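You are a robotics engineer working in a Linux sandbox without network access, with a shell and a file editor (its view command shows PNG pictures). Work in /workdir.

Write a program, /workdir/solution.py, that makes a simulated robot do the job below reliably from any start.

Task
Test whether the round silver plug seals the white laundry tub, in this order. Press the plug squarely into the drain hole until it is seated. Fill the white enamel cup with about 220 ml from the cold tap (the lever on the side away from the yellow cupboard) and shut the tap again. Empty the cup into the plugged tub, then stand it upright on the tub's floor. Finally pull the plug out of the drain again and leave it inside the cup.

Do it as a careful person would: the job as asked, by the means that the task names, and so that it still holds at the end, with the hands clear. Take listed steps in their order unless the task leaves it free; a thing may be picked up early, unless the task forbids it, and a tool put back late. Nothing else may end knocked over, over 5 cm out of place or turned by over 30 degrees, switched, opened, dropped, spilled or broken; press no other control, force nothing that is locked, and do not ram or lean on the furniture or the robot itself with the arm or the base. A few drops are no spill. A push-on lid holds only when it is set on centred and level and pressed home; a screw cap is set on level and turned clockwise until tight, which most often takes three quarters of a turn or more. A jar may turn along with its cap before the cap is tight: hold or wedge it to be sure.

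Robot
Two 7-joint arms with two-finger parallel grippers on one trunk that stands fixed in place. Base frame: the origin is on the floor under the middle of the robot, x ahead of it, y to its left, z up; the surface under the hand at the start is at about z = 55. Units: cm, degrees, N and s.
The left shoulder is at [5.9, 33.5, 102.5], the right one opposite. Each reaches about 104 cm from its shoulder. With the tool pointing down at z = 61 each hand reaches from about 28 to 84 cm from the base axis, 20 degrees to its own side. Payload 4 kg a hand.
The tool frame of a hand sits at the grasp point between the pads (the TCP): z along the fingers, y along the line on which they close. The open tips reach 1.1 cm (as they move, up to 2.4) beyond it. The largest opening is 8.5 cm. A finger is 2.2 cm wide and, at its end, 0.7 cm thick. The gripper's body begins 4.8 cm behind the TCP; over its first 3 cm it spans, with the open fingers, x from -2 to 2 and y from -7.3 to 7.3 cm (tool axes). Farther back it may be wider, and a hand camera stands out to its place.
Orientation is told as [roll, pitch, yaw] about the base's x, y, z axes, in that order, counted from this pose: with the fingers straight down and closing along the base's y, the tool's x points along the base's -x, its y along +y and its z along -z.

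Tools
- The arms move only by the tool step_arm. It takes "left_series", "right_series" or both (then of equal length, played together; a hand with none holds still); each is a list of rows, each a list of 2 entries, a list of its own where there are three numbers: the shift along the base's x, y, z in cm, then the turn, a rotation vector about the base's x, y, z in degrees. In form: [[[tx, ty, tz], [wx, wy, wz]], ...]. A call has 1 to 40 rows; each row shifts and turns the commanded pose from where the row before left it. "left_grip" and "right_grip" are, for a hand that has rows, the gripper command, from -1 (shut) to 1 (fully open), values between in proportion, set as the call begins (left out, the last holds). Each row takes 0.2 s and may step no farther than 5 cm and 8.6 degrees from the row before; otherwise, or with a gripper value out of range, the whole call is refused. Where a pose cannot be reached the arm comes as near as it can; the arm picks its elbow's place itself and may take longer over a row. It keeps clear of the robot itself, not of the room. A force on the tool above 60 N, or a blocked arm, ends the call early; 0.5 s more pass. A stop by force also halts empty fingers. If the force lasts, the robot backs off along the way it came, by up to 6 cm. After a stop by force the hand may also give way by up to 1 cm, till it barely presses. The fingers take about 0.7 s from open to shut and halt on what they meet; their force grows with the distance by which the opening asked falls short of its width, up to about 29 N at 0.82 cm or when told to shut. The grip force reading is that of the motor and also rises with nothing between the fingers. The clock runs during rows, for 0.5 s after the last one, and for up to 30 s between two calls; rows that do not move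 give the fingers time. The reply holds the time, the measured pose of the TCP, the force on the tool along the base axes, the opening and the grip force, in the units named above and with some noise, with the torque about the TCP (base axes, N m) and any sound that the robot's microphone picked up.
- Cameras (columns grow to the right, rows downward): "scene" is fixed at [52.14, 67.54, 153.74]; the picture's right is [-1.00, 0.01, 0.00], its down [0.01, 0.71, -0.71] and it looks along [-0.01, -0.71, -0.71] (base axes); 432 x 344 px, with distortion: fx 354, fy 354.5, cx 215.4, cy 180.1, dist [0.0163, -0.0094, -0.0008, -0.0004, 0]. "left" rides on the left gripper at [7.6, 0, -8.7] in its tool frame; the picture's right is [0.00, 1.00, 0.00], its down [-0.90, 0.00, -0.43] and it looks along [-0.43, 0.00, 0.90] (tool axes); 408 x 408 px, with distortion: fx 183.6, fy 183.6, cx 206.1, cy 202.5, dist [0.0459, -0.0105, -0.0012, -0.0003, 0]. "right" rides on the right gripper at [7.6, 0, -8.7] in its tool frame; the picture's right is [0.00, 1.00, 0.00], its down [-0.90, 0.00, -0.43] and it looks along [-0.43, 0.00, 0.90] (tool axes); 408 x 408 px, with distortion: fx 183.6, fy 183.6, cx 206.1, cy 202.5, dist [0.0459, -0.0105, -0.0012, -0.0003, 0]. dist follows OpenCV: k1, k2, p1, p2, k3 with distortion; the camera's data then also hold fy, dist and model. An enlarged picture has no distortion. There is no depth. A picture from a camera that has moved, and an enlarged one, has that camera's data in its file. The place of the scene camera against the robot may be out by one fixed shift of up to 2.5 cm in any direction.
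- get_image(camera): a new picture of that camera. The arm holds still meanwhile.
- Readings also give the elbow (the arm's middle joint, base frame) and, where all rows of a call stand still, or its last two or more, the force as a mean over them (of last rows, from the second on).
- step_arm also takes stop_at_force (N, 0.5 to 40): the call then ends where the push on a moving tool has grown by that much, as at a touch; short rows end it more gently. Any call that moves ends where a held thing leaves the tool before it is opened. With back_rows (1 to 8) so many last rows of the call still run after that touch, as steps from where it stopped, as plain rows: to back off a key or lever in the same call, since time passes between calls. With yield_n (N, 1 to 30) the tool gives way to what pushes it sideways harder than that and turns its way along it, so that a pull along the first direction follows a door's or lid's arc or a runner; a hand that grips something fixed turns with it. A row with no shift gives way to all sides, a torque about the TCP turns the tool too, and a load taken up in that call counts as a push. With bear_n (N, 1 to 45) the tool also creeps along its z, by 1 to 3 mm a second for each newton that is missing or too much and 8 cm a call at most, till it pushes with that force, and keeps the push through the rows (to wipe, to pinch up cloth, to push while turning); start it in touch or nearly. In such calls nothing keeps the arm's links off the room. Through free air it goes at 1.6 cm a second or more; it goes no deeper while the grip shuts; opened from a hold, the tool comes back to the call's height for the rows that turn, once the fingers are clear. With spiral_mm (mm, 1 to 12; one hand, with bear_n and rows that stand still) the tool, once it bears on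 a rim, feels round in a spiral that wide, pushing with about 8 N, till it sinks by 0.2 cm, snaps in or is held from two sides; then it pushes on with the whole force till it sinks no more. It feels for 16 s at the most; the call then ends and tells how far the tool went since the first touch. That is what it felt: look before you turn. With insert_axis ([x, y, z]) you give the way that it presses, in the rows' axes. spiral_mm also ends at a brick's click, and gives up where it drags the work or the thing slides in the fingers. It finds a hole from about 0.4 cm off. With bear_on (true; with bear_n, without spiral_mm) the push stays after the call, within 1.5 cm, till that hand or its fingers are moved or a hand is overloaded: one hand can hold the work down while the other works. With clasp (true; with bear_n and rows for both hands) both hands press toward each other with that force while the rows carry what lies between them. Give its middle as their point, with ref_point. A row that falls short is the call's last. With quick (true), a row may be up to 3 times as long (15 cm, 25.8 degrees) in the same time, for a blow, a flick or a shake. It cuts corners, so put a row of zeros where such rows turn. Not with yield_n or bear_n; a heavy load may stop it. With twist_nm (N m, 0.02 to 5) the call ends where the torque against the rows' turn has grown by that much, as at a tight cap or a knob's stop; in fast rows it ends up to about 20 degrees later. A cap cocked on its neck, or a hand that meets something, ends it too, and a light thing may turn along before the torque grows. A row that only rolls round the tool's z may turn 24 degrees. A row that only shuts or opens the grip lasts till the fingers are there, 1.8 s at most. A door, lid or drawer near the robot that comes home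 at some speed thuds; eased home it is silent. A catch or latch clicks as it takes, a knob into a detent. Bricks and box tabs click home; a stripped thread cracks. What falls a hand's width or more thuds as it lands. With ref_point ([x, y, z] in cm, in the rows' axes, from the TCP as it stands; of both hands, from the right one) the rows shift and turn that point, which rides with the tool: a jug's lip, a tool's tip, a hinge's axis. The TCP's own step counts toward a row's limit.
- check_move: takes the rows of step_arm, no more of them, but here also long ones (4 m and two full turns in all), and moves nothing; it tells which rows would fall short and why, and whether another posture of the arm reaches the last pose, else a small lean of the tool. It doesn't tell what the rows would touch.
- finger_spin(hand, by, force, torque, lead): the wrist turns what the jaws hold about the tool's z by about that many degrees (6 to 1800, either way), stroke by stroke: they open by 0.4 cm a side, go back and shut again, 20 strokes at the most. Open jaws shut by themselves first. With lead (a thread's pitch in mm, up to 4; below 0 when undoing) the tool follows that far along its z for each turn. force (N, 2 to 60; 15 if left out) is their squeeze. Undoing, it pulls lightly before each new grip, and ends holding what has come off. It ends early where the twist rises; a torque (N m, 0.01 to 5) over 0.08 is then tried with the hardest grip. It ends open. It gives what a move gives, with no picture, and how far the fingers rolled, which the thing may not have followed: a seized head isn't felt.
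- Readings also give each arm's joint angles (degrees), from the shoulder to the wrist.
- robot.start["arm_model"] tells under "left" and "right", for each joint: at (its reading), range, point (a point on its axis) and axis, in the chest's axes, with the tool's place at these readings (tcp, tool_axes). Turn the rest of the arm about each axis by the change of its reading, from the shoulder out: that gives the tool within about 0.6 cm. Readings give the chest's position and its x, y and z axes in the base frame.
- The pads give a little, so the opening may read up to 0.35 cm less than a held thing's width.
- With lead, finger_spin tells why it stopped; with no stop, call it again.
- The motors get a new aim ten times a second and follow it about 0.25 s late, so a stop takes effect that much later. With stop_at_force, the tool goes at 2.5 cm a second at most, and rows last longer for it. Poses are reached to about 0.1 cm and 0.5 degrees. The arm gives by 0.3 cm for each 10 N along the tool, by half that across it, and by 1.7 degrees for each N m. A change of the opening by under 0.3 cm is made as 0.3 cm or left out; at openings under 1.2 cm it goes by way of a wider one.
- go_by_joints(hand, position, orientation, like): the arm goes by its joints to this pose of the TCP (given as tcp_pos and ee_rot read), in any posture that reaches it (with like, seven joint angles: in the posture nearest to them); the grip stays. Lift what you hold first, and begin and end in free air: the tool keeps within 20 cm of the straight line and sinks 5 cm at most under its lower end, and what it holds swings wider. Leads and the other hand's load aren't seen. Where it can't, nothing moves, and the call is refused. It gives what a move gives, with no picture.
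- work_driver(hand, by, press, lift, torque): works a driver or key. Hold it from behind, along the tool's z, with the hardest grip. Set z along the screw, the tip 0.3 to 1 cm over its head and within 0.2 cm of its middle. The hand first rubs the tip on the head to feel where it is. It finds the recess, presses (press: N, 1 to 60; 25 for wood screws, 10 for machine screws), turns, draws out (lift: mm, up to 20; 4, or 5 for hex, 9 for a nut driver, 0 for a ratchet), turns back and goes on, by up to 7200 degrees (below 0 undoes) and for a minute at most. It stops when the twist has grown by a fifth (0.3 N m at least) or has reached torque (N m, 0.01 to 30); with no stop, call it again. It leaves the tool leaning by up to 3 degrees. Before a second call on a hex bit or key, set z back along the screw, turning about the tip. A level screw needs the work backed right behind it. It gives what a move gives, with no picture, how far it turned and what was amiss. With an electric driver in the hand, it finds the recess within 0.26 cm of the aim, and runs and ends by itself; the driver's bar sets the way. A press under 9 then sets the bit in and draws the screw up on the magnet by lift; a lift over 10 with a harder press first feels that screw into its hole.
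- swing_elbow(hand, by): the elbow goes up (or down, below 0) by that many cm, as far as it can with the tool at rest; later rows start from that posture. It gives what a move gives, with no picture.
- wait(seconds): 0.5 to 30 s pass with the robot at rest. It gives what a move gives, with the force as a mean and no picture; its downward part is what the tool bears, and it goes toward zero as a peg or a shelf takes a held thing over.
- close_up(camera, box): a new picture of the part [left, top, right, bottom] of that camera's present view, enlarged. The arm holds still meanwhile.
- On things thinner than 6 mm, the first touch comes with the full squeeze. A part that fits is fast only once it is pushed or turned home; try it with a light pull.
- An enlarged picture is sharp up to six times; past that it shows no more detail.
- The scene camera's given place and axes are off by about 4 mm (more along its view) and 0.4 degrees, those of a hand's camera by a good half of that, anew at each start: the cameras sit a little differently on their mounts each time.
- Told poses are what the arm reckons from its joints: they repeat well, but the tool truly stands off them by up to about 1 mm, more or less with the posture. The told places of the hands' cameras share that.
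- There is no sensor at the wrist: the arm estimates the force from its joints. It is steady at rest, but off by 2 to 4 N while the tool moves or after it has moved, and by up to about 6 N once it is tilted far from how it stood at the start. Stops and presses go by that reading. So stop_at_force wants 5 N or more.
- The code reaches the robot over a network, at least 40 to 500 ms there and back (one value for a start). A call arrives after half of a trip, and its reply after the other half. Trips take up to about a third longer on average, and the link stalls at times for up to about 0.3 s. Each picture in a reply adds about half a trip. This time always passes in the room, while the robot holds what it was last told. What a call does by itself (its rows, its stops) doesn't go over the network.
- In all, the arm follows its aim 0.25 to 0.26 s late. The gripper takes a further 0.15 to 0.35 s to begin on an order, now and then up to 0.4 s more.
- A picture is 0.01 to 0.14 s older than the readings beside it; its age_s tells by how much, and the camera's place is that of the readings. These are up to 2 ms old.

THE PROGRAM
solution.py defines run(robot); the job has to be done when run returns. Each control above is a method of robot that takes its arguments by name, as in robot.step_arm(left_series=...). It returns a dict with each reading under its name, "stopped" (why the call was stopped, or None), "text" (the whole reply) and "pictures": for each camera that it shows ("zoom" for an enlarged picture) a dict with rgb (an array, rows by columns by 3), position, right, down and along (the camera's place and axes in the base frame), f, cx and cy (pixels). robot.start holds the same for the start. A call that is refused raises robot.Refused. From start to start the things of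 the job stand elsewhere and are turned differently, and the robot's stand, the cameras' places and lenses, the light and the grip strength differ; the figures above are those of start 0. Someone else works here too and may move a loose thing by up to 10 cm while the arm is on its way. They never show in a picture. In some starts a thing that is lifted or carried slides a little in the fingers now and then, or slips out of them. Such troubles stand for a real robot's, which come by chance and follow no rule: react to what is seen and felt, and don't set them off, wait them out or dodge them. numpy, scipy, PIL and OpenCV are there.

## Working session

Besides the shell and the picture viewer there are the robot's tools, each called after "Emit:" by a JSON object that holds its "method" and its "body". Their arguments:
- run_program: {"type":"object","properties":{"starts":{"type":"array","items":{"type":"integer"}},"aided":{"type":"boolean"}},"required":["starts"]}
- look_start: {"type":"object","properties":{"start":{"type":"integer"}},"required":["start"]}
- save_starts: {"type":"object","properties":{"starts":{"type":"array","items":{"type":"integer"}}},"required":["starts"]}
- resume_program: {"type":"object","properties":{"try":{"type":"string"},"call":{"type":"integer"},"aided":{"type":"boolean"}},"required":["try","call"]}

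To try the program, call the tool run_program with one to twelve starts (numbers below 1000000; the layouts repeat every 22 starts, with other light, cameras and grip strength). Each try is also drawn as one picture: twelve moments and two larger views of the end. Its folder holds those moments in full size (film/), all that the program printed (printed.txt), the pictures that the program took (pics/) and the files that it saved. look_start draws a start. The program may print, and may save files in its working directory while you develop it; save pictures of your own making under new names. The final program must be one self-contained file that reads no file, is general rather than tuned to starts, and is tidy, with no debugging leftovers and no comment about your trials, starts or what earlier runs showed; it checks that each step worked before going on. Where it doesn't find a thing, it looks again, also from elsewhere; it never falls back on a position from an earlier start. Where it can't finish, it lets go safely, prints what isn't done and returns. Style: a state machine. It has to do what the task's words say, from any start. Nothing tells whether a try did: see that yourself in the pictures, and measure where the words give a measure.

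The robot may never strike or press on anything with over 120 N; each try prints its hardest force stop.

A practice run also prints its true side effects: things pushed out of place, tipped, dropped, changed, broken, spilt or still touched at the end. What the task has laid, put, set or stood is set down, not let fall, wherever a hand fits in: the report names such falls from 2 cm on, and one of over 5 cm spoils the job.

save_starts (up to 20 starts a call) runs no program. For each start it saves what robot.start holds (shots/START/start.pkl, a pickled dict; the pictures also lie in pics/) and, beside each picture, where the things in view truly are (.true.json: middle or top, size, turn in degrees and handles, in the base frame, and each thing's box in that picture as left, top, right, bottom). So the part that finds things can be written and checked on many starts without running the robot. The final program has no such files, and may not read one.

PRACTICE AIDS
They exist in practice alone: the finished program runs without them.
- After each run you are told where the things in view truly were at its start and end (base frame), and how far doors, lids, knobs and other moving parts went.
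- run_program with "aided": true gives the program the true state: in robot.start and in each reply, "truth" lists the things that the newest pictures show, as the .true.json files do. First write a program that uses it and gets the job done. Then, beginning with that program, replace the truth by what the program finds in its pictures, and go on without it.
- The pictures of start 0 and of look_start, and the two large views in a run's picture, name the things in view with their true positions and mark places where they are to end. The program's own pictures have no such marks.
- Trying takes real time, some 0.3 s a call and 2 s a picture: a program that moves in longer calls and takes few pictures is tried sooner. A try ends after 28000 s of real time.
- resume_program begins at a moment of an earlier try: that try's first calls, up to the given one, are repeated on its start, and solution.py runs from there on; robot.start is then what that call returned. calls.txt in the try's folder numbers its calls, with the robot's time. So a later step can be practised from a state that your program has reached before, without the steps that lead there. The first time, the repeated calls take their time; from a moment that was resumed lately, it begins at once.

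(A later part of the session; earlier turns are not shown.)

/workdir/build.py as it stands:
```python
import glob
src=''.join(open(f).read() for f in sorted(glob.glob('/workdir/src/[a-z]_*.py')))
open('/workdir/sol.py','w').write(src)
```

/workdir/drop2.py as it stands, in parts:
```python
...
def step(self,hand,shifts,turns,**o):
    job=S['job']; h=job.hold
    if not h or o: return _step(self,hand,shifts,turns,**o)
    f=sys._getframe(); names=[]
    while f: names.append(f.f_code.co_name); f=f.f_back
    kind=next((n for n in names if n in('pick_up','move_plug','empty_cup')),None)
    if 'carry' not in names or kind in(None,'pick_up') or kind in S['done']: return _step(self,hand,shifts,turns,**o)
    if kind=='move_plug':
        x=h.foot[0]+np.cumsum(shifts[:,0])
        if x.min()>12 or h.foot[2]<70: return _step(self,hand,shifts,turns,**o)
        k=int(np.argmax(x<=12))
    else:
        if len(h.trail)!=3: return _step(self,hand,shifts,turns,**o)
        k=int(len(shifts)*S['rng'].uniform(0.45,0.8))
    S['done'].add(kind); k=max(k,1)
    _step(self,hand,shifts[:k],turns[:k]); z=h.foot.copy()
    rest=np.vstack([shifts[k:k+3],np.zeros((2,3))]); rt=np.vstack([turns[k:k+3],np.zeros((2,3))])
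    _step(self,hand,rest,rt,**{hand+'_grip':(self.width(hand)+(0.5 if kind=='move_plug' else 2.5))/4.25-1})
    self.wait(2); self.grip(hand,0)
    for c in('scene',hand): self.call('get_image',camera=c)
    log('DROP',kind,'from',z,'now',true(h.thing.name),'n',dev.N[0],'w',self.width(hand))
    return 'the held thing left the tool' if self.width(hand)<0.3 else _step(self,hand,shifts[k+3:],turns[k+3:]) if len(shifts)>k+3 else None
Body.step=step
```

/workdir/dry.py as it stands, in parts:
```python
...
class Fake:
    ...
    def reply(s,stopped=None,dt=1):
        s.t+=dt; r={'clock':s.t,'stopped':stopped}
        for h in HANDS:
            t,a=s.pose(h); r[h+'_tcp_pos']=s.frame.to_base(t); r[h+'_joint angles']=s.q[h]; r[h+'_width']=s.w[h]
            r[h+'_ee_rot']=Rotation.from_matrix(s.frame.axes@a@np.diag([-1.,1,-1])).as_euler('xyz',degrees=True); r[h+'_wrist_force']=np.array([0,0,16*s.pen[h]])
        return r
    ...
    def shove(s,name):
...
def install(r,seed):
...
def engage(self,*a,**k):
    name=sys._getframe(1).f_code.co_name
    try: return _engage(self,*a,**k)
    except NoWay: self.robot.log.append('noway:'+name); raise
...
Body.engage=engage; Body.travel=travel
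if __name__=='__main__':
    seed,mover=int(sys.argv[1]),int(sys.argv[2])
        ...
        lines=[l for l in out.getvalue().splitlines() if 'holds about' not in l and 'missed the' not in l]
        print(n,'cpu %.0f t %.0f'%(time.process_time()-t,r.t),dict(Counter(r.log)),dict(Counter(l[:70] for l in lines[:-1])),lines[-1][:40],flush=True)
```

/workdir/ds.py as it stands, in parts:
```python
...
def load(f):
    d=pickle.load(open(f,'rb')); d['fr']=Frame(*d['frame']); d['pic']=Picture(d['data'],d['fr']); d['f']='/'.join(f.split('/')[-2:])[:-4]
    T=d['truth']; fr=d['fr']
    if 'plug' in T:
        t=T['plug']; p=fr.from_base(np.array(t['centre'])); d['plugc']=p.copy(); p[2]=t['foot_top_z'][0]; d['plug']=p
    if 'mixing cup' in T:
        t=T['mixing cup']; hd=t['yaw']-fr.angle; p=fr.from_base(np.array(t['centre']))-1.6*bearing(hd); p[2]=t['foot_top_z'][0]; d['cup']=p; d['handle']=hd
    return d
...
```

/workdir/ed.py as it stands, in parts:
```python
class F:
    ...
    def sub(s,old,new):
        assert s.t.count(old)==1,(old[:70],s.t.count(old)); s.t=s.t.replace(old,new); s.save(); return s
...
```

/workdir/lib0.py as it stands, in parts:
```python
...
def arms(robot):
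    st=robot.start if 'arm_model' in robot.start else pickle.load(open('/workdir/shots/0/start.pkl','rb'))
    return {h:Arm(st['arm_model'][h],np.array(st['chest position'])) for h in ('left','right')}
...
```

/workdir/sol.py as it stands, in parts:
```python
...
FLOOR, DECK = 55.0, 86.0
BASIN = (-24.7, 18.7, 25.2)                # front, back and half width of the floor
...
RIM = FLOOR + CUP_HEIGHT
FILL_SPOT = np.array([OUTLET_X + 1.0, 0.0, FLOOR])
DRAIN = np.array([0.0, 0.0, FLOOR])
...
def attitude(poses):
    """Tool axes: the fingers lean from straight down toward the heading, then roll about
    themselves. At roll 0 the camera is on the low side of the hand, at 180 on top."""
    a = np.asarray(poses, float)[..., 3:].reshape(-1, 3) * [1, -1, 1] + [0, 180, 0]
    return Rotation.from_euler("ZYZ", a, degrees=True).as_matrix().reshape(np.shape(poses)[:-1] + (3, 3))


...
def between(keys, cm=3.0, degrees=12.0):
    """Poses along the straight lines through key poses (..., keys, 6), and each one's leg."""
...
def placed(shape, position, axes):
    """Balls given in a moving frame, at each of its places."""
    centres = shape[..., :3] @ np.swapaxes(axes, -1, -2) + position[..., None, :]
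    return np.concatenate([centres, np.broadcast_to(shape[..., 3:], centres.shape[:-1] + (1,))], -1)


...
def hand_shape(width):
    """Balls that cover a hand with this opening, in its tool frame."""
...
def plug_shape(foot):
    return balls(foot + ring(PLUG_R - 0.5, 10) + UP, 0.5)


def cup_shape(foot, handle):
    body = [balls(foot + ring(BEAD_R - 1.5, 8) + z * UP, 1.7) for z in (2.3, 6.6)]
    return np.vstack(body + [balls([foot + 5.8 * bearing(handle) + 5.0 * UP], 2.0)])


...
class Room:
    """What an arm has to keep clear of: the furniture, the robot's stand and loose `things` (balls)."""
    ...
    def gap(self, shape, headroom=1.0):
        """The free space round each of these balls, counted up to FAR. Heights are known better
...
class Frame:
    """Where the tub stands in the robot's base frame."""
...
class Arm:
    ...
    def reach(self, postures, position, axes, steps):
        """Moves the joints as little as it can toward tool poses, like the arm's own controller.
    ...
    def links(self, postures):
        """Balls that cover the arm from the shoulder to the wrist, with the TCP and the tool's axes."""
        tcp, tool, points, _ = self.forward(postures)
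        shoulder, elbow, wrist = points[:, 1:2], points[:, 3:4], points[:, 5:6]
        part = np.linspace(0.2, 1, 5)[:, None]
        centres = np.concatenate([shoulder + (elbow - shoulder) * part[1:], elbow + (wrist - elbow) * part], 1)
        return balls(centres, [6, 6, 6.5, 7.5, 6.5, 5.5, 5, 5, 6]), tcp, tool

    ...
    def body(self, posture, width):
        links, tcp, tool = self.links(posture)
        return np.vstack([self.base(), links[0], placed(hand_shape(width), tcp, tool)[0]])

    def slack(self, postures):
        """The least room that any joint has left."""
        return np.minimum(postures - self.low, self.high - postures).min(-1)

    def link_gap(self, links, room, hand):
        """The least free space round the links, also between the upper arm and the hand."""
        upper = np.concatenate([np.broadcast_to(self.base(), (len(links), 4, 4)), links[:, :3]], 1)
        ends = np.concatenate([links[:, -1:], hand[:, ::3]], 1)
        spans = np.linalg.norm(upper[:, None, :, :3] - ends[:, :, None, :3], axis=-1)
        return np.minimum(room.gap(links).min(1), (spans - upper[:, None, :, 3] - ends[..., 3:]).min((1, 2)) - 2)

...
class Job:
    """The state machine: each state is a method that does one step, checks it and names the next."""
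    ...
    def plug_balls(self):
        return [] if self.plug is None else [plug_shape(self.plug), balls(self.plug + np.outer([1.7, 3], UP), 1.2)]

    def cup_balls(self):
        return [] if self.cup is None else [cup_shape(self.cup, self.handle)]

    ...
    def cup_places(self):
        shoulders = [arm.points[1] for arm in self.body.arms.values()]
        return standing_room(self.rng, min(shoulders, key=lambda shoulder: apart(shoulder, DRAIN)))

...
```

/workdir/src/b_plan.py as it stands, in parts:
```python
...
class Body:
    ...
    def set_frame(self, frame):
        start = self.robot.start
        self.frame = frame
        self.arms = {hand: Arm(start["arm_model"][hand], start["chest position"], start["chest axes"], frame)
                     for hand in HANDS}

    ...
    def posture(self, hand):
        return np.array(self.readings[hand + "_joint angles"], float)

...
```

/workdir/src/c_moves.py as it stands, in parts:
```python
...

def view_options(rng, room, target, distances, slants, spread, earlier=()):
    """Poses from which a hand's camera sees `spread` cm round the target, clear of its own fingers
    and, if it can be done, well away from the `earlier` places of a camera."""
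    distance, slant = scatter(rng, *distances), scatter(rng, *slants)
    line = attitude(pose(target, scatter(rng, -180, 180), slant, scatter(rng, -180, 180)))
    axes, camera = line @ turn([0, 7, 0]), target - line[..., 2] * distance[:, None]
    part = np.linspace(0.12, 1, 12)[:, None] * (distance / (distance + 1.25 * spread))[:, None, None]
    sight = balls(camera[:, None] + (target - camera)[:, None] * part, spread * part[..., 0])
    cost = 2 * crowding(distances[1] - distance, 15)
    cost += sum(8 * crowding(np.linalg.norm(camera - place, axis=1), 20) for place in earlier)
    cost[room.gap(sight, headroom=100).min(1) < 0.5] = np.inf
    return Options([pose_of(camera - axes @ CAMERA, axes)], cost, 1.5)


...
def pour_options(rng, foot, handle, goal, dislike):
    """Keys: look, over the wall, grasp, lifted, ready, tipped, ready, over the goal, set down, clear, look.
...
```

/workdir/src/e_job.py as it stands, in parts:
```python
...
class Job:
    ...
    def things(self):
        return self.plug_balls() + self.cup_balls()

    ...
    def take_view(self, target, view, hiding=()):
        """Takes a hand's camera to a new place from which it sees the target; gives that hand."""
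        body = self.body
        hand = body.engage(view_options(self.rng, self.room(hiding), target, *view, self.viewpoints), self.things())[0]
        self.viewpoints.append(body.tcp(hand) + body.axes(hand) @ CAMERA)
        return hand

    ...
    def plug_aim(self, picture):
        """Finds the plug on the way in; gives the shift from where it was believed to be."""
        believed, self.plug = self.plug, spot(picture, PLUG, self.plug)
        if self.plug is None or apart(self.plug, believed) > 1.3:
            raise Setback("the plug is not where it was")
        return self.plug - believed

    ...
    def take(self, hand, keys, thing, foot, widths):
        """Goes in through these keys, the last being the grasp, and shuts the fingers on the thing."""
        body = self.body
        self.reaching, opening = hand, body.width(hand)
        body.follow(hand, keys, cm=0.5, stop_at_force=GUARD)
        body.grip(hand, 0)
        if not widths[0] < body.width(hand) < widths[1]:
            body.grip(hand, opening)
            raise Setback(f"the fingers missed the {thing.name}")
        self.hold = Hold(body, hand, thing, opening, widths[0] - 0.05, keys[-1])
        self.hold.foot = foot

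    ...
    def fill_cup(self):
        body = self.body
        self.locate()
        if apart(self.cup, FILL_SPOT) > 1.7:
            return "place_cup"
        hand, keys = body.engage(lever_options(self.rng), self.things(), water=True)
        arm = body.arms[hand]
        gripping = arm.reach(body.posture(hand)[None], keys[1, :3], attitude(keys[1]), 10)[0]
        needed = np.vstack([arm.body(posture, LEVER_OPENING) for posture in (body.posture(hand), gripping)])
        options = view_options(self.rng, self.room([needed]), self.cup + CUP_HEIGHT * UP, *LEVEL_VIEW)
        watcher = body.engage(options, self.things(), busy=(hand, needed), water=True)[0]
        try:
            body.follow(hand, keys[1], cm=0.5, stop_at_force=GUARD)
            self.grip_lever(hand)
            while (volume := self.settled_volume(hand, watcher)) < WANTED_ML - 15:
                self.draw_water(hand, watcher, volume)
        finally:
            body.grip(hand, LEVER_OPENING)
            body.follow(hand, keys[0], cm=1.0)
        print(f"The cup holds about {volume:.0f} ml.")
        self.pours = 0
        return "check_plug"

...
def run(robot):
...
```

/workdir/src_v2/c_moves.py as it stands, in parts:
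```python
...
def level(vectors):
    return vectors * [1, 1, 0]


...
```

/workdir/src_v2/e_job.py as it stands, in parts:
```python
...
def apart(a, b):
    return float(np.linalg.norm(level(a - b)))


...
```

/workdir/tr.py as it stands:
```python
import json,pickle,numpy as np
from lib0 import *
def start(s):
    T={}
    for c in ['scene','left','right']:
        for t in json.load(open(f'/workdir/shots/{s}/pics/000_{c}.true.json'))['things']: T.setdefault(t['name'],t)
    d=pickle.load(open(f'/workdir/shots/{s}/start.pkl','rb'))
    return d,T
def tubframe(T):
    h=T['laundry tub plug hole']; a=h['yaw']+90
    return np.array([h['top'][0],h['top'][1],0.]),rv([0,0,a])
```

View /workdir/v/a.png

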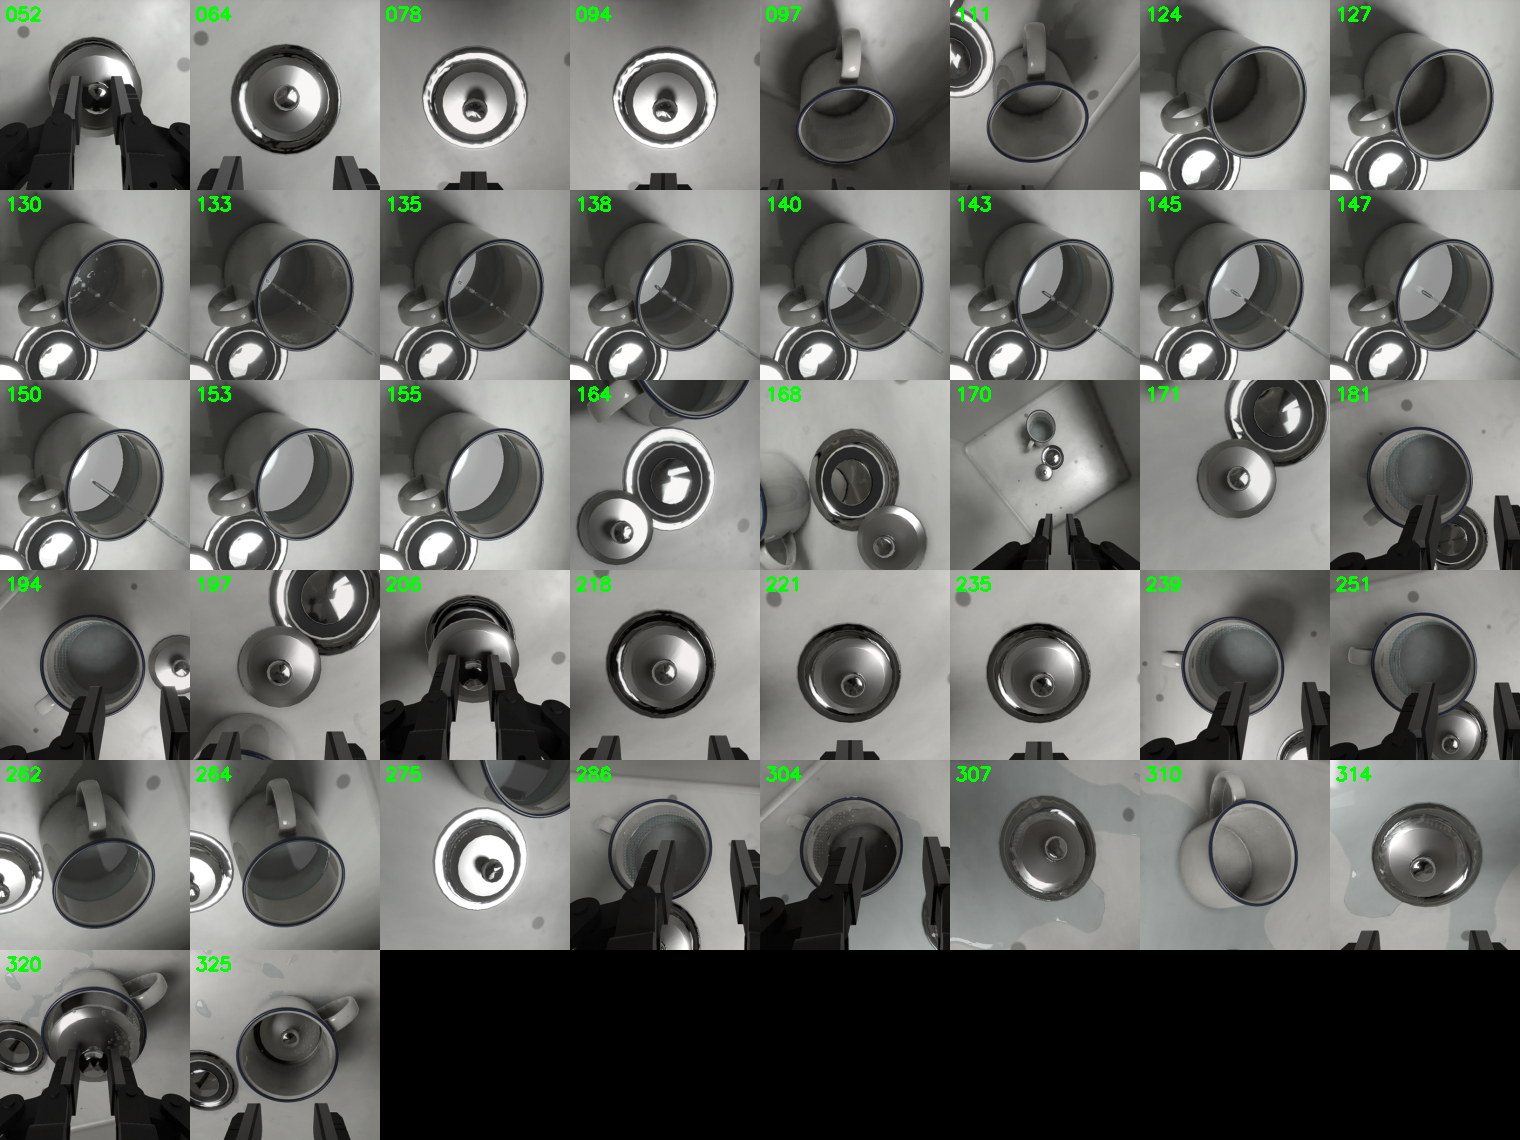

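```bash
cd /workdir && python3 - <<'E'
from ed import F
F('src/c_moves.py').sub('''def view_options(rng, room, target, distances, slants, spread, earlier=()):
    """Poses from which a hand's camera sees `spread` cm round the target, clear of its own fingers
    and, if it can be done, well away from the `earlier` places of a camera."""
''','''def view_options(rng, room, target, distances, slants, spread, earlier=(), hiding=()):
    """Poses from which a hand's camera sees `spread` cm round the target, clear of its own fingers. As far
    as can be, they look past the `hiding` things and lie well away from the `earlier` places of a camera."""
''').sub('''    cost[room.gap(sight, headroom=100).min(1) < 0.5] = np.inf
''','''    cost += 10 * np.maximum(0.5 - Room(room.frame, hiding).gap(sight, headroom=100).min(1), 0)
    cost[room.gap(sight, headroom=100).min(1) < 0.5] = np.inf
''')
F('src/e_job.py').sub('''        hand = body.engage(view_options(self.rng, self.room(hiding), target, *view, self.viewpoints), self.things())[0]
''','''        options = view_options(self.rng, self.room(), target, *view, self.viewpoints, hiding)
        hand = body.engage(options, self.things())[0]
''')
E
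python3 build.py
cat > stress.py <<'E'
"""dry runs with things that land or are put anywhere.  usage: stress.py seed starts..."""
import dry,sys
from dry import *
def valid(s,name,n,hd):
    room=Room(s.frame); o=s.pos['cup' if name=='plug' else 'plug']
    shape=plug_shape(n) if name=='plug' else cup_shape(n,hd)
    if n[2]>RIM and not(23.6<n[0]<28.8 and abs(n[1])<24.5): return False
    cupat,plugat=(n,o) if name=='cup' else (o,n)
    if plugat[2]<RIM and apart(cupat,plugat)<7.5: return False
    if n[2]<RIM and not(BASIN[0]<n[0]<BASIN[1] and abs(n[1])<BASIN[2]): return False
    return room.gap(shape,headroom=4).min()>0.1
class Slip(Fake):
    slips=2; pushes=1
    def step_arm(s,**a):
        if s.held and s.held[1]!='lever' and s.slips and not any('grip' in k for k in a):
            n=s.held[1]; p=s.pos[n]; inside=n=='plug' and apart(p,s.pos['cup'])<6
            if p[2]>FLOOR+2 and not inside and s.rng.random()<(0.2 if n=='cup' else 0.06):
                for _ in range(300):
                    q=p+level(s.rng.normal(0,7,3)); q[2]=DECK if p[0]>22 and p[2]>DECK-1 else FLOOR; hd=s.rng.uniform(-180,180) if n=='cup' else s.hd
                    if valid(s,n,q,hd):
                        s.pos[n]=q; s.hd=hd; s.w[s.held[0]]=0; s.held=None; s.slips-=1; s.log.append('SLIP %s %s %.0f'%(n,q,hd))
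                        return s.reply('the held thing left the tool')
        return super().step_arm(**a)
    def go_by_joints(s,**a):
        if s.pushes and s.rng.random()<0.02 and apart(s.pos['cup'],s.pos['plug'])>2:
            s.pushes-=1; s.shove(s.rng.choice(['cup','cup','plug']))
        return super().go_by_joints(**a)
if __name__=='__main__':
    seed=int(sys.argv[1])
    for n in map(int,sys.argv[2:]):
        r=Slip(n,seed,0); install(r,seed); t=time.process_time(); out=io.StringIO()
        with contextlib.redirect_stdout(out): sol.run(r)
        lines=[l for l in out.getvalue().splitlines() if 'holds about' not in l and 'missed the' not in l and 'left the tool' not in l and 'not where' not in l]
        print('OK ' if lines[-1].startswith('Done') else 'BAD',seed,n,'cpu %.0f t %.0f'%(time.process_time()-t,r.t),dict(Counter(r.log)),dict(Counter(l[11:70] for l in lines[:-1])),flush=True)
E
(timeout 570 python3 stress.py 1 0 1 2 3 4 5 6 7 8 9 10 > d1.txt 2>&1 & timeout 570 python3 stress.py 1 11 12 13 14 15 16 17 18 19 20 21 > d2.txt 2>&1; wait); cat d1.txt d2.txt
```

```text
OK  1 0 cpu 34 t 362 {'MOVE plug [23.7 15.6 86. ]': 1, 'SLIP plug [25.4 22.4 86. ] -159': 1, 'SLIP cup [11.1 15.8 55. ] 133': 1} {}
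OK  1 1 cpu 31 t 380 {'SLIP plug [23.7 17.9 86. ] 72': 1, 'SLIP cup [ 9.3 -8.9 55. ] -140': 1, 'MOVE cup [ -5.4 -13.5  55. ]': 1} {}
OK  1 2 cpu 28 t 370 {'MOVE cup [ 6.8 11.5 55. ]': 1, 'SLIP cup [ 4.2 14.2 55. ] 173': 1, 'SLIP cup [ 7.2 -3.5 55. ] 98': 1} {}
OK  1 3 cpu 27 t 361 {'SLIP cup [ 8.1 -0.5 55. ] -58': 1, 'SLIP cup [ 9.2 -2.  55. ] 95': 1} {'place_cup: the cup did not touch down where it should.': 1}
OK  1 4 cpu 30 t 407 {'SLIP plug [26.3 14.2 86. ] -129': 1, 'SLIP plug [-2.6  4.5 55. ] -129': 1} {'place_plug: the plug did not touch down where it should.': 1}
OK  1 5 cpu 29 t 377 {'SLIP cup [-16.6 -14.8  55. ] 155': 1, 'MOVE cup [-12.7 -17.3  55. ]': 1} {}
OK  1 6 cpu 28 t 390 {'MOVE plug [25.  15.1 86. ]': 1, 'SLIP cup [ 6.3  7.  55. ] -35': 1, 'SLIP cup [ 1.3 -9.2 55. ] 121': 1} {}
OK  1 7 cpu 19 t 400 {'SLIP cup [-15.8  14.3  55. ] -92': 1, 'SLIP plug [ 5.4  2.8 55. ] -92': 1} {'empty_cup: the cup did not touch down where it should.': 1}
OK  1 8 cpu 25 t 390 {'SLIP cup [ 7.3  1.9 55. ] 16': 1, 'SLIP cup [ 11.  -14.8  55. ] 69': 1} {}
OK  1 9 cpu 30 t 374 {'SLIP plug [25.6 15.6 86. ] -138': 1, 'SLIP plug [25.1 20.6 86. ] -138': 1} {}
OK  1 10 cpu 19 t 351 {'SLIP cup [-17.4 -14.5  55. ] 55': 1} {}
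OK  1 11 cpu 36 t 426 {'MOVE plug [-3.8  1.5 55. ]': 1, 'SLIP cup [-17.3   4.3  55. ] -59': 1, 'SLIP cup [  5.2 -11.7  55. ] 51': 1} {}
OK  1 12 cpu 31 t 452 {'SLIP cup [11.6 -0.5 55. ] -179': 1, 'SLIP cup [12.9 -1.4 55. ] -110': 1, 'MOVE cup [-16.  -14.6  55. ]': 1} {}
OK  1 13 cpu 36 t 474 {'SLIP cup [ -3.  -15.5  55. ] -80': 1, 'SLIP plug [24.3  6.6 86. ] -80': 1, 'MOVE cup [ 9.3 -8.  55. ]': 1} {'place_plug: the cup did not touch down where it should.': 1}
OK  1 14 cpu 32 t 394 {'MOVE plug [24.5 18.2 86. ]': 1, 'SLIP cup [-8.   8.2 55. ] 74': 1, 'SLIP cup [-9.5 -3.7 55. ] 162': 1} {}
OK  1 15 cpu 30 t 388 {'SLIP cup [ 6.9  6.3 55. ] 99': 1, 'MOVE cup [12.4  3.1 55. ]': 1, 'SLIP cup [-12.2  16.4  55. ] -53': 1} {}
OK  1 16 cpu 21 t 329 {'SLIP cup [ 6.3 19.5 55. ] -132': 1, 'MOVE cup [ 4.6 14.1 55. ]': 1} {}
OK  1 17 cpu 27 t 392 {'SLIP cup [ 9.8 -1.7 55. ] 158': 1, 'SLIP cup [  4.7 -11.8  55. ] 29': 1} {}
OK  1 18 cpu 30 t 425 {'MOVE cup [-18.4   0.4  55. ]': 1, 'SLIP cup [ 7.8 -2.6 55. ] 134': 1} {}
OK  1 19 cpu 31 t 441 {'SLIP cup [-11.1  -2.2  55. ] 147': 1, 'MOVE cup [11.3  8.6 55. ]': 1, 'SLIP cup [-2.1 15.2 55. ] 51': 1} {}
OK  1 20 cpu 30 t 397 {'noway:move_plug': 1, 'SLIP cup [ 4.3 -6.4 55. ] -92': 1, 'SLIP cup [ 3.8 -7.6 55. ] -55': 1} {}
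OK  1 21 cpu 20 t 367 {'SLIP cup [-9.  -1.6 55. ] -64': 1, 'SLIP plug [ 4.3  7.6 55. ] -64': 1} {}
```

```bash
cd /workdir && cat > stress2.py <<'E'
"""cup anywhere at the beginning of a state.  usage: stress2.py state seed starts..."""
import dry,sys
from dry import *
from stress import valid
state,seed=sys.argv[1],int(sys.argv[2])
for n in map(int,sys.argv[3:]):
    r=Fake(n,seed,0); install(r,seed); r.pos['plug']=DRAIN.copy()
    while True:
        q=r.rng.uniform([-24,-25,FLOOR],[18,25,FLOOR]); hd=r.rng.uniform(-180,180)
        if valid(r,'cup',q,hd) and (np.abs(q[1])>15 or not -14<q[0]<9): break
    r.pos['cup'],r.hd=q,hd; r.ml=220 if state=='check_plug' else 0
    def find_tub(job):
        job.body.set_frame(r.frame); job.plug_hint=DRAIN; job.pours=int(state=='check_cup'); return state
    Job.find_tub=find_tub
    t=time.process_time(); out=io.StringIO()
    with contextlib.redirect_stdout(out): sol.run(r)
    lines=[l for l in out.getvalue().splitlines() if 'holds about' not in l]
    print('OK ' if lines[-1].startswith('Done') else 'BAD',state,seed,n,q[:2],'%.0f'%hd,'cpu %.0f'%(time.process_time()-t),dict(Counter(r.log)) or '',dict(Counter(l[11:70] for l in lines[:-1])) or '',flush=True)
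E
S="0 1 2 3 4 5 6 7 8 9 10 11 12 13 14 15 16 17 18 19 20 21"
(timeout 570 python3 stress2.py check_plug 1 $S > d1.txt 2>&1 & timeout 570 python3 stress2.py check_plug 2 $S > d2.txt 2>&1; wait); cat d1.txt d2.txt
```

```text
OK  check_plug 1 0 [-15.5   1.4] -79 cpu 9  
OK  check_plug 1 1 [-15.1  -7. ] -157 cpu 8  
OK  check_plug 1 2 [-17.5 -12.4] -60 cpu 8  
OK  check_plug 1 3 [-18.1  10.4] -40 cpu 8  
OK  check_plug 1 4 [-19.9   1.5] 9 cpu 7  
OK  check_plug 1 5 [ 2.8 16.7] -122 cpu 9  
OK  check_plug 1 6 [-14.  15.] -34 cpu 7  
OK  check_plug 1 7 [-15.7   4.4] -18 cpu 7  
OK  check_plug 1 8 [-15.6  -4. ] -17 cpu 8  
OK  check_plug 1 9 [-12.2  16.3] 22 cpu 7  
OK  check_plug 1 10 [11.6 10.5] -139 cpu 7  
OK  check_plug 1 11 [  9.2 -12.2] -66 cpu 11  
OK  check_plug 1 12 [-15.3  -8.6] 142 cpu 8  
OK  check_plug 1 13 [ 6.  16.1] 38 cpu 9  
OK  check_plug 1 14 [-16.3   1.7] 8 cpu 7  
OK  check_plug 1 15 [11.4  6.2] 55 cpu 9  
OK  check_plug 1 16 [12.  10.3] 148 cpu 9  
OK  check_plug 1 17 [13.5 15.3] 110 cpu 10  
OK  check_plug 1 18 [10.2  1.4] -76 cpu 9  
OK  check_plug 1 19 [ 10.8 -14.4] -83 cpu 9  
OK  check_plug 1 20 [  5.7 -20.6] -4 cpu 9  
OK  check_plug 1 21 [ -6.  -16.6] -114 cpu 6  
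OK  check_plug 2 0 [ -3.3 -17.4] 38 cpu 9  
OK  check_plug 2 1 [-15.6 -17.2] -102 cpu 8  
OK  check_plug 2 2 [-17.6   9.6] -63 cpu 8  
OK  check_plug 2 3 [-18.7  -7.4] 0 cpu 8  
OK  check_plug 2 4 [ -1.  -15.7] 43 cpu 8  
OK  check_plug 2 5 [  4.2 -15.3] 109 cpu 9  
OK  check_plug 2 6 [  3.4 -15.2] 93 cpu 9  
OK  check_plug 2 7 [-19.8   8.7] 61 cpu 7  
OK  check_plug 2 8 [10.7 -2.3] -26 cpu 9  
OK  check_plug 2 9 [ 3.6 16.3] 133 cpu 8  
OK  check_plug 2 10 [ 12.4 -15.1] -48 cpu 6  
OK  check_plug 2 11 [-14.    7.7] 70 cpu 7  
OK  check_plug 2 12 [-12.  17.] -40 cpu 7  
OK  check_plug 2 13 [11.6 -2.1] -129 cpu 9  
OK  check_plug 2 14 [ 10.9 -19.6] -163 cpu 7  
OK  check_plug 2 15 [ 12.3 -10.5] 106 cpu 9  
OK  check_plug 2 16 [-16.4 -14.8] -38 cpu 7  
OK  check_plug 2 17 [9.5 1.1] 18 cpu 9  
OK  check_plug 2 18 [-17.5  -0.9] 109 cpu 8  
OK  check_plug 2 19 [-1.3 16. ] -86 cpu 7  
OK  check_plug 2 20 [13.7 -4.3] -155 cpu 9  
OK  check_plug 2 21 [-13.1  15. ] 51 cpu 6  
```

```bash
cd /workdir && python3 build.py && md5sum sol.py solution.py solution_v4.py && diff solution.py sol.py; pgrep -af "stress" ; ls runs | tail -3
```

```text
43332384b24b397515622962721a0fca  sol.py
e42c45dd7bf5ab62ebe55bc0b56de8b1  solution.py
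e42c45dd7bf5ab62ebe55bc0b56de8b1  solution_v4.py
640,642c640,642
< def view_options(rng, room, target, distances, slants, spread, earlier=()):
<     """Poses from which a hand's camera sees `spread` cm round the target, clear of its own fingers
<     and, if it can be done, well away from the `earlier` places of a camera."""
---
> def view_options(rng, room, target, distances, slants, spread, earlier=(), hiding=()):
>     """Poses from which a hand's camera sees `spread` cm round the target, clear of its own fingers. As far
>     as can be, they look past the `hiding` things and lie well away from the `earlier` places of a camera."""
649a650
>     cost += 10 * np.maximum(0.5 - Room(room.frame, hiding).gap(sight, headroom=100).min(1), 0)
1152c1153,1154
<         hand = body.engage(view_options(self.rng, self.room(hiding), target, *view, self.viewpoints), self.things())[0]
---
>         options = view_options(self.rng, self.room(), target, *view, self.viewpoints, hiding)
>         hand = body.engage(options, self.things())[0]
044_start209
044_start210
044_start211
```

```bash
cd /workdir && S="0 1 2 3 4 5 6 7 8 9 10 11 12 13 14 15 16 17 18 19 20 21"
(timeout 560 sh -c "python3 stress2.py check_plug 3 $S; python3 stress2.py check_plug 4 $S" > d1.txt 2>&1 & timeout 560 sh -c "python3 stress2.py check_cup 5 $S; python3 stress2.py check_cup 6 $S; python3 stress2.py place_cup 7 1 4 7 10 13 16 19 21" > d2.txt 2>&1; wait); cat d1.txt d2.txt | cut -c1-3 | sort | uniq -c; grep -hE "BAD|\{|Error" d1.txt d2.txt
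```

```text
     96 OK 
OK  check_cup 5 4 [-17.  -20.5] -156 cpu 10 {'noway:stow_plug': 1} 
OK  check_cup 5 5 [14.1 -9.5] -130 cpu 11 {'noway:stow_plug': 1} 
OK  check_cup 6 6 [  5.1 -19.4] 25 cpu 7 {'noway:stow_plug': 1} 
OK  check_cup 6 9 [13.8 16.6] -131 cpu 12 {'noway:stow_plug': 1} 
OK  check_cup 6 15 [  8.5 -15.9] -96 cpu 6 {'noway:stow_plug': 1} 
```

```bash
cd /workdir && cat > g8.py <<'E'
import dry,sys
from dry import *
def least_gaps(body,hand,o,keys,things):
    arm=body.arms[hand]; room=Room(body.frame,things); path=between(keys)[0]; q=body.posture(hand)[None]; lg=[];hg=[];sl=[]
    for p in path:
        q=arm.reach(q,p[None,:3],attitude(p[None]),4)[0]; links,tcp,tool=arm.links(q); h=placed(hand_shape(3),tcp,tool)
        lg.append(arm.link_gap(links,room,h)[0]); hg.append(room.gap(h,headroom=4).min()); sl.append(arm.slack(q)[0])
    return min(lg),min(hg),min(sl)
res={}
for n in map(int,sys.argv[1:]):
  for seed in (1,2):
    for w in (8,4,2.5):
        r=Fake(n,seed,0); install(r,seed*100+n); job=Job(r); job.body.set_frame(r.frame)
        job.plug,job.cup,job.handle=DRAIN,FILL_SPOT.copy(),r.rng.choice([-1,1])*r.rng.uniform(0,120)
        o=pour_options(job.rng,job.cup,job.handle,*job.cup_places())
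        z=o.keys[:,4,2]-o.keys[:,2,2]; o.cost+=z/w-z/8
        hand,keys=job.body.engage(o,job.plug_balls(),job.cup_balls())
        res.setdefault(w,[]).append((keys[4,2]-keys[2,2],*least_gaps(job.body,hand,o,keys,job.plug_balls())))
for w,v in res.items():
    v=np.array(v); print(w,'height',np.percentile(v[:,0],[10,50,90,100]),'link gap',np.percentile(v[:,1],[0,10,50]),'hand gap',np.percentile(v[:,2],[0,10,50]),'slack',np.percentile(v[:,3],[0,10,50]))
E
(timeout 560 python3 g8.py 0 1 2 3 4 5 6 7 8 9 10 > d1.txt 2>&1 & timeout 560 python3 g8.py 11 12 13 14 15 16 17 18 19 20 21 > d2.txt 2>&1; wait); cat d1.txt d2.txt
```

```text
8 height [ 7.8 16.4 22.9 24.7] link gap [2.5 2.9 4.2] hand gap [2.2 3.4 5.1] slack [ 7.9 16.2 28.4]
4 height [ 6.4 13.1 21.9 24.7] link gap [1.9 2.  3.2] hand gap [2.2 3.  4.9] slack [14.3 17.3 27.2]
2.5 height [ 6.   9.  14.5 17.7] link gap [1.2 1.2 2.8] hand gap [2.1 2.3 4.6] slack [15.6 22.4 28.7]
8 height [ 8.6 14.8 21.  23.2] link gap [1.8 2.8 4.4] hand gap [2.6 3.1 5. ] slack [13.6 16.8 23.1]
4 height [ 3.9 10.7 17.8 20.3] link gap [1.5 1.8 3.6] hand gap [2.6 3.2 4.6] slack [11.9 16.  28.9]
2.5 height [ 3.6  8.7 14.3 14.9] link gap [1.5 1.9 2.9] hand gap [2.6 3.2 4.4] slack [12.  15.9 26.4]
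```

```bash
cd /workdir && cat > res2.py <<'E'
"""resume harness for the try 044_start210: the tub's frame is given, the state machine goes on from check_plug"""
import sys,pickle; sys.path.insert(0,'/workdir')
import dev, sol
from sol import *
def run(robot):
    s0=pickle.load(open('/workdir/shots/0/start.pkl','rb'))
    for k in('arm_model','chest position','chest axes'):
        if k not in robot.start: robot.start[k]=s0[k]
    robot.start['pictures']=dict(s0['pictures'],**robot.start.get('pictures',{}))
    def find_tub(job):
        job.body.set_frame(Frame(64.6,-6.2,45.0)); job.plug_hint=job.plug=DRAIN
        return 'check_plug'
    Job.find_tub=find_tub
    sol.run(robot)
E
printf "import sys; sys.path.insert(0,'/workdir')\nfrom res2 import run\n" > solution.py; cat solution.py
```

```text
import sys; sys.path.insert(0,'/workdir')
from res2 import run
```

Emit:
{"method": "resume_program", "body": {"try": "044_start210", "call": 153, "aided": false}}

```text
start 210: the program ran to its end; ended at 570 s after 58 calls; force stops 0; side effects: none; picture: runs/045_start210/film.png
truly, at the start (base frame, cm): plug middle [77.4, 21.8, 87.3], turned 128.0 degrees; laundry tub plug hole top [64.6, -6.2, 55.0], turned -45.0 degrees; mixing cup middle [51.9, -19.2, 59.0], turned 23.0 degrees; laundry tub middle [66.8, -3.9, 43.0], turned -45.0 degrees; laundry tub inside top [62.4, -8.3, 55.0], turned -45.0 degrees
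truly, at the end (base frame, cm): plug middle [55.0, 3.7, 56.7], turned 126.0 degrees; laundry tub plug hole top [64.6, -6.2, 55.0], turned -45.0 degrees; mixing cup middle [53.8, 2.7, 59.0], turned -148.0 degrees; laundry tub middle [66.8, -3.9, 43.0], turned -45.0 degrees; laundry tub inside top [62.4, -8.3, 55.0], turned -45.0 degrees
truly, parts that move: tap spout turns from 0 (shut) to 60 (open) degrees: 0 at the start, 0 to 0 on the way, 0 at the end; hot tap turns from 0 (shut) to 85 (open) degrees: 0 at the start, 0 to 0 on the way, 0 at the end; cold tap turns from 0 (shut) to 85 (open) degrees: -0 at the start, -0 to 8.9 on the way, 0.1 at the end
Done: the plug lies in the cup, which stands upright in the tub.
```

```bash
cd /workdir && cp sol.py solution.py && cp sol.py solution_v5.py && cp -r src src_v5 && md5sum solution.py && awk 'length>120' solution.py; grep -vE "^   #" runs/045_start210/log.txt | cut -c1-150 | head -60
```

```text
43332384b24b397515622962721a0fca  solution.py
STATE check_plug t402 #0
  engage take_view right #1 cpu 1.0 key [-2.64  0.64 94.03 37.19  1.53 -9.7 ] q [  28.   46.   11.   56.   -9.   78. -107.]
  SEEK cup #2 [ 8.98 -2.22 55.  ] q 0.35 OK
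  spot cup #3 [ 8.97 -2.02 55.  ] q 0.90 OK
  handle 159 margin 0.64 
  engage take_view right #5 cpu 0.6 key [-2.76 -1.17 75.3  -5.94 18.05 20.96] q [  28.   52.   14.   89.  -39.   28. -149.]
  spot plug #6 [ 0.3  -0.02 55.  ] q 0.57 OK
  spot open #6 [-0.2  -0.02 55.  ] q 0.25 no
  spot drain #6 [ 0.12  0.01 55.  ] q 0.63 OK
STATE empty_cup t413 #6
  engage empty_cup right #11 cpu 4.7 key [ 10.37  -5.46  67.31  33.49  42.84 180.  ] q [ 19.  77.  34.  54.  93. -68. -66.]
  spot cup #12 [ 8.94 -1.93 55.  ] q 0.75 OK
  spot cup #28 [ 0.16 13.63 55.  ] q 0.78 OK
STATE check_plug t492 #28
  engage take_view right #30 cpu 0.4 key [ -8.39  -7.55  78.2   59.28  23.88 -97.91] q [  24.   65.   48.   69.  114.  -82. -127.]
  spot plug #31 [ 0.22  0.15 55.  ] q 0.60 OK
  spot open #31 [ 0.03  0.2  55.  ] q 0.24 no
  spot drain #31 [ 0.04  0.17 55.  ] q 0.65 OK
STATE check_cup t500 #31
  engage take_view right #33 cpu 0.3 key [-14.08  -4.94  88.91  50.61  38.59 159.78] q [ 12.  47.  32.  84. 121. -81. -25.]
  spot cup #34 [ 0.16 13.65 55.  ] q 0.87 OK
  water 0 t 508.6 taps []
STATE stow_plug t509 #34
  engage stow_plug right #37 cpu 2.8 key [  0.16   0.21  59.1  -47.22   2.38   0.  ] q [ 40.  68.  34.  64. 143. -56.  -7.]
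  spot plug #38 [ 0.23 -0.01 55.  ] q 0.56 OK
  spot open #38 [ 0.07 -0.01 55.  ] q 0.27 no
  held plug #43 [ 0.24 13.58 64.47] slid [0.12 0.   0.  ]
  spot cup #43 [ 0.14 13.55 55.  ] q 0.50 OK
  spot cup #48 [ 0.13 13.62 55.  ] q 0.94 OK
  spot plug #48 [ 0.33 13.91 55.4 ] q 0.21 no
STATE stow_plug t546 #48
  engage take_view right #50 cpu 0.4 key [ -6.41   2.1   94.19 -56.06   5.87  76.97] q [ 54.  46.  55.  74. 144. -73. -88.]
  SEEK plug #51 [-0.64 -0.43 55.  ] q 0.40 OK
  spot plug #52 [-0.68 -0.35 55.  ] q 0.27 OK
  spot open #52 [-0.04  0.05 55.  ] q 0.74 OK
  spot plug #53 [ 0.22 13.79 55.  ] q 0.31 OK
STATE clear_hands t554 #53
```

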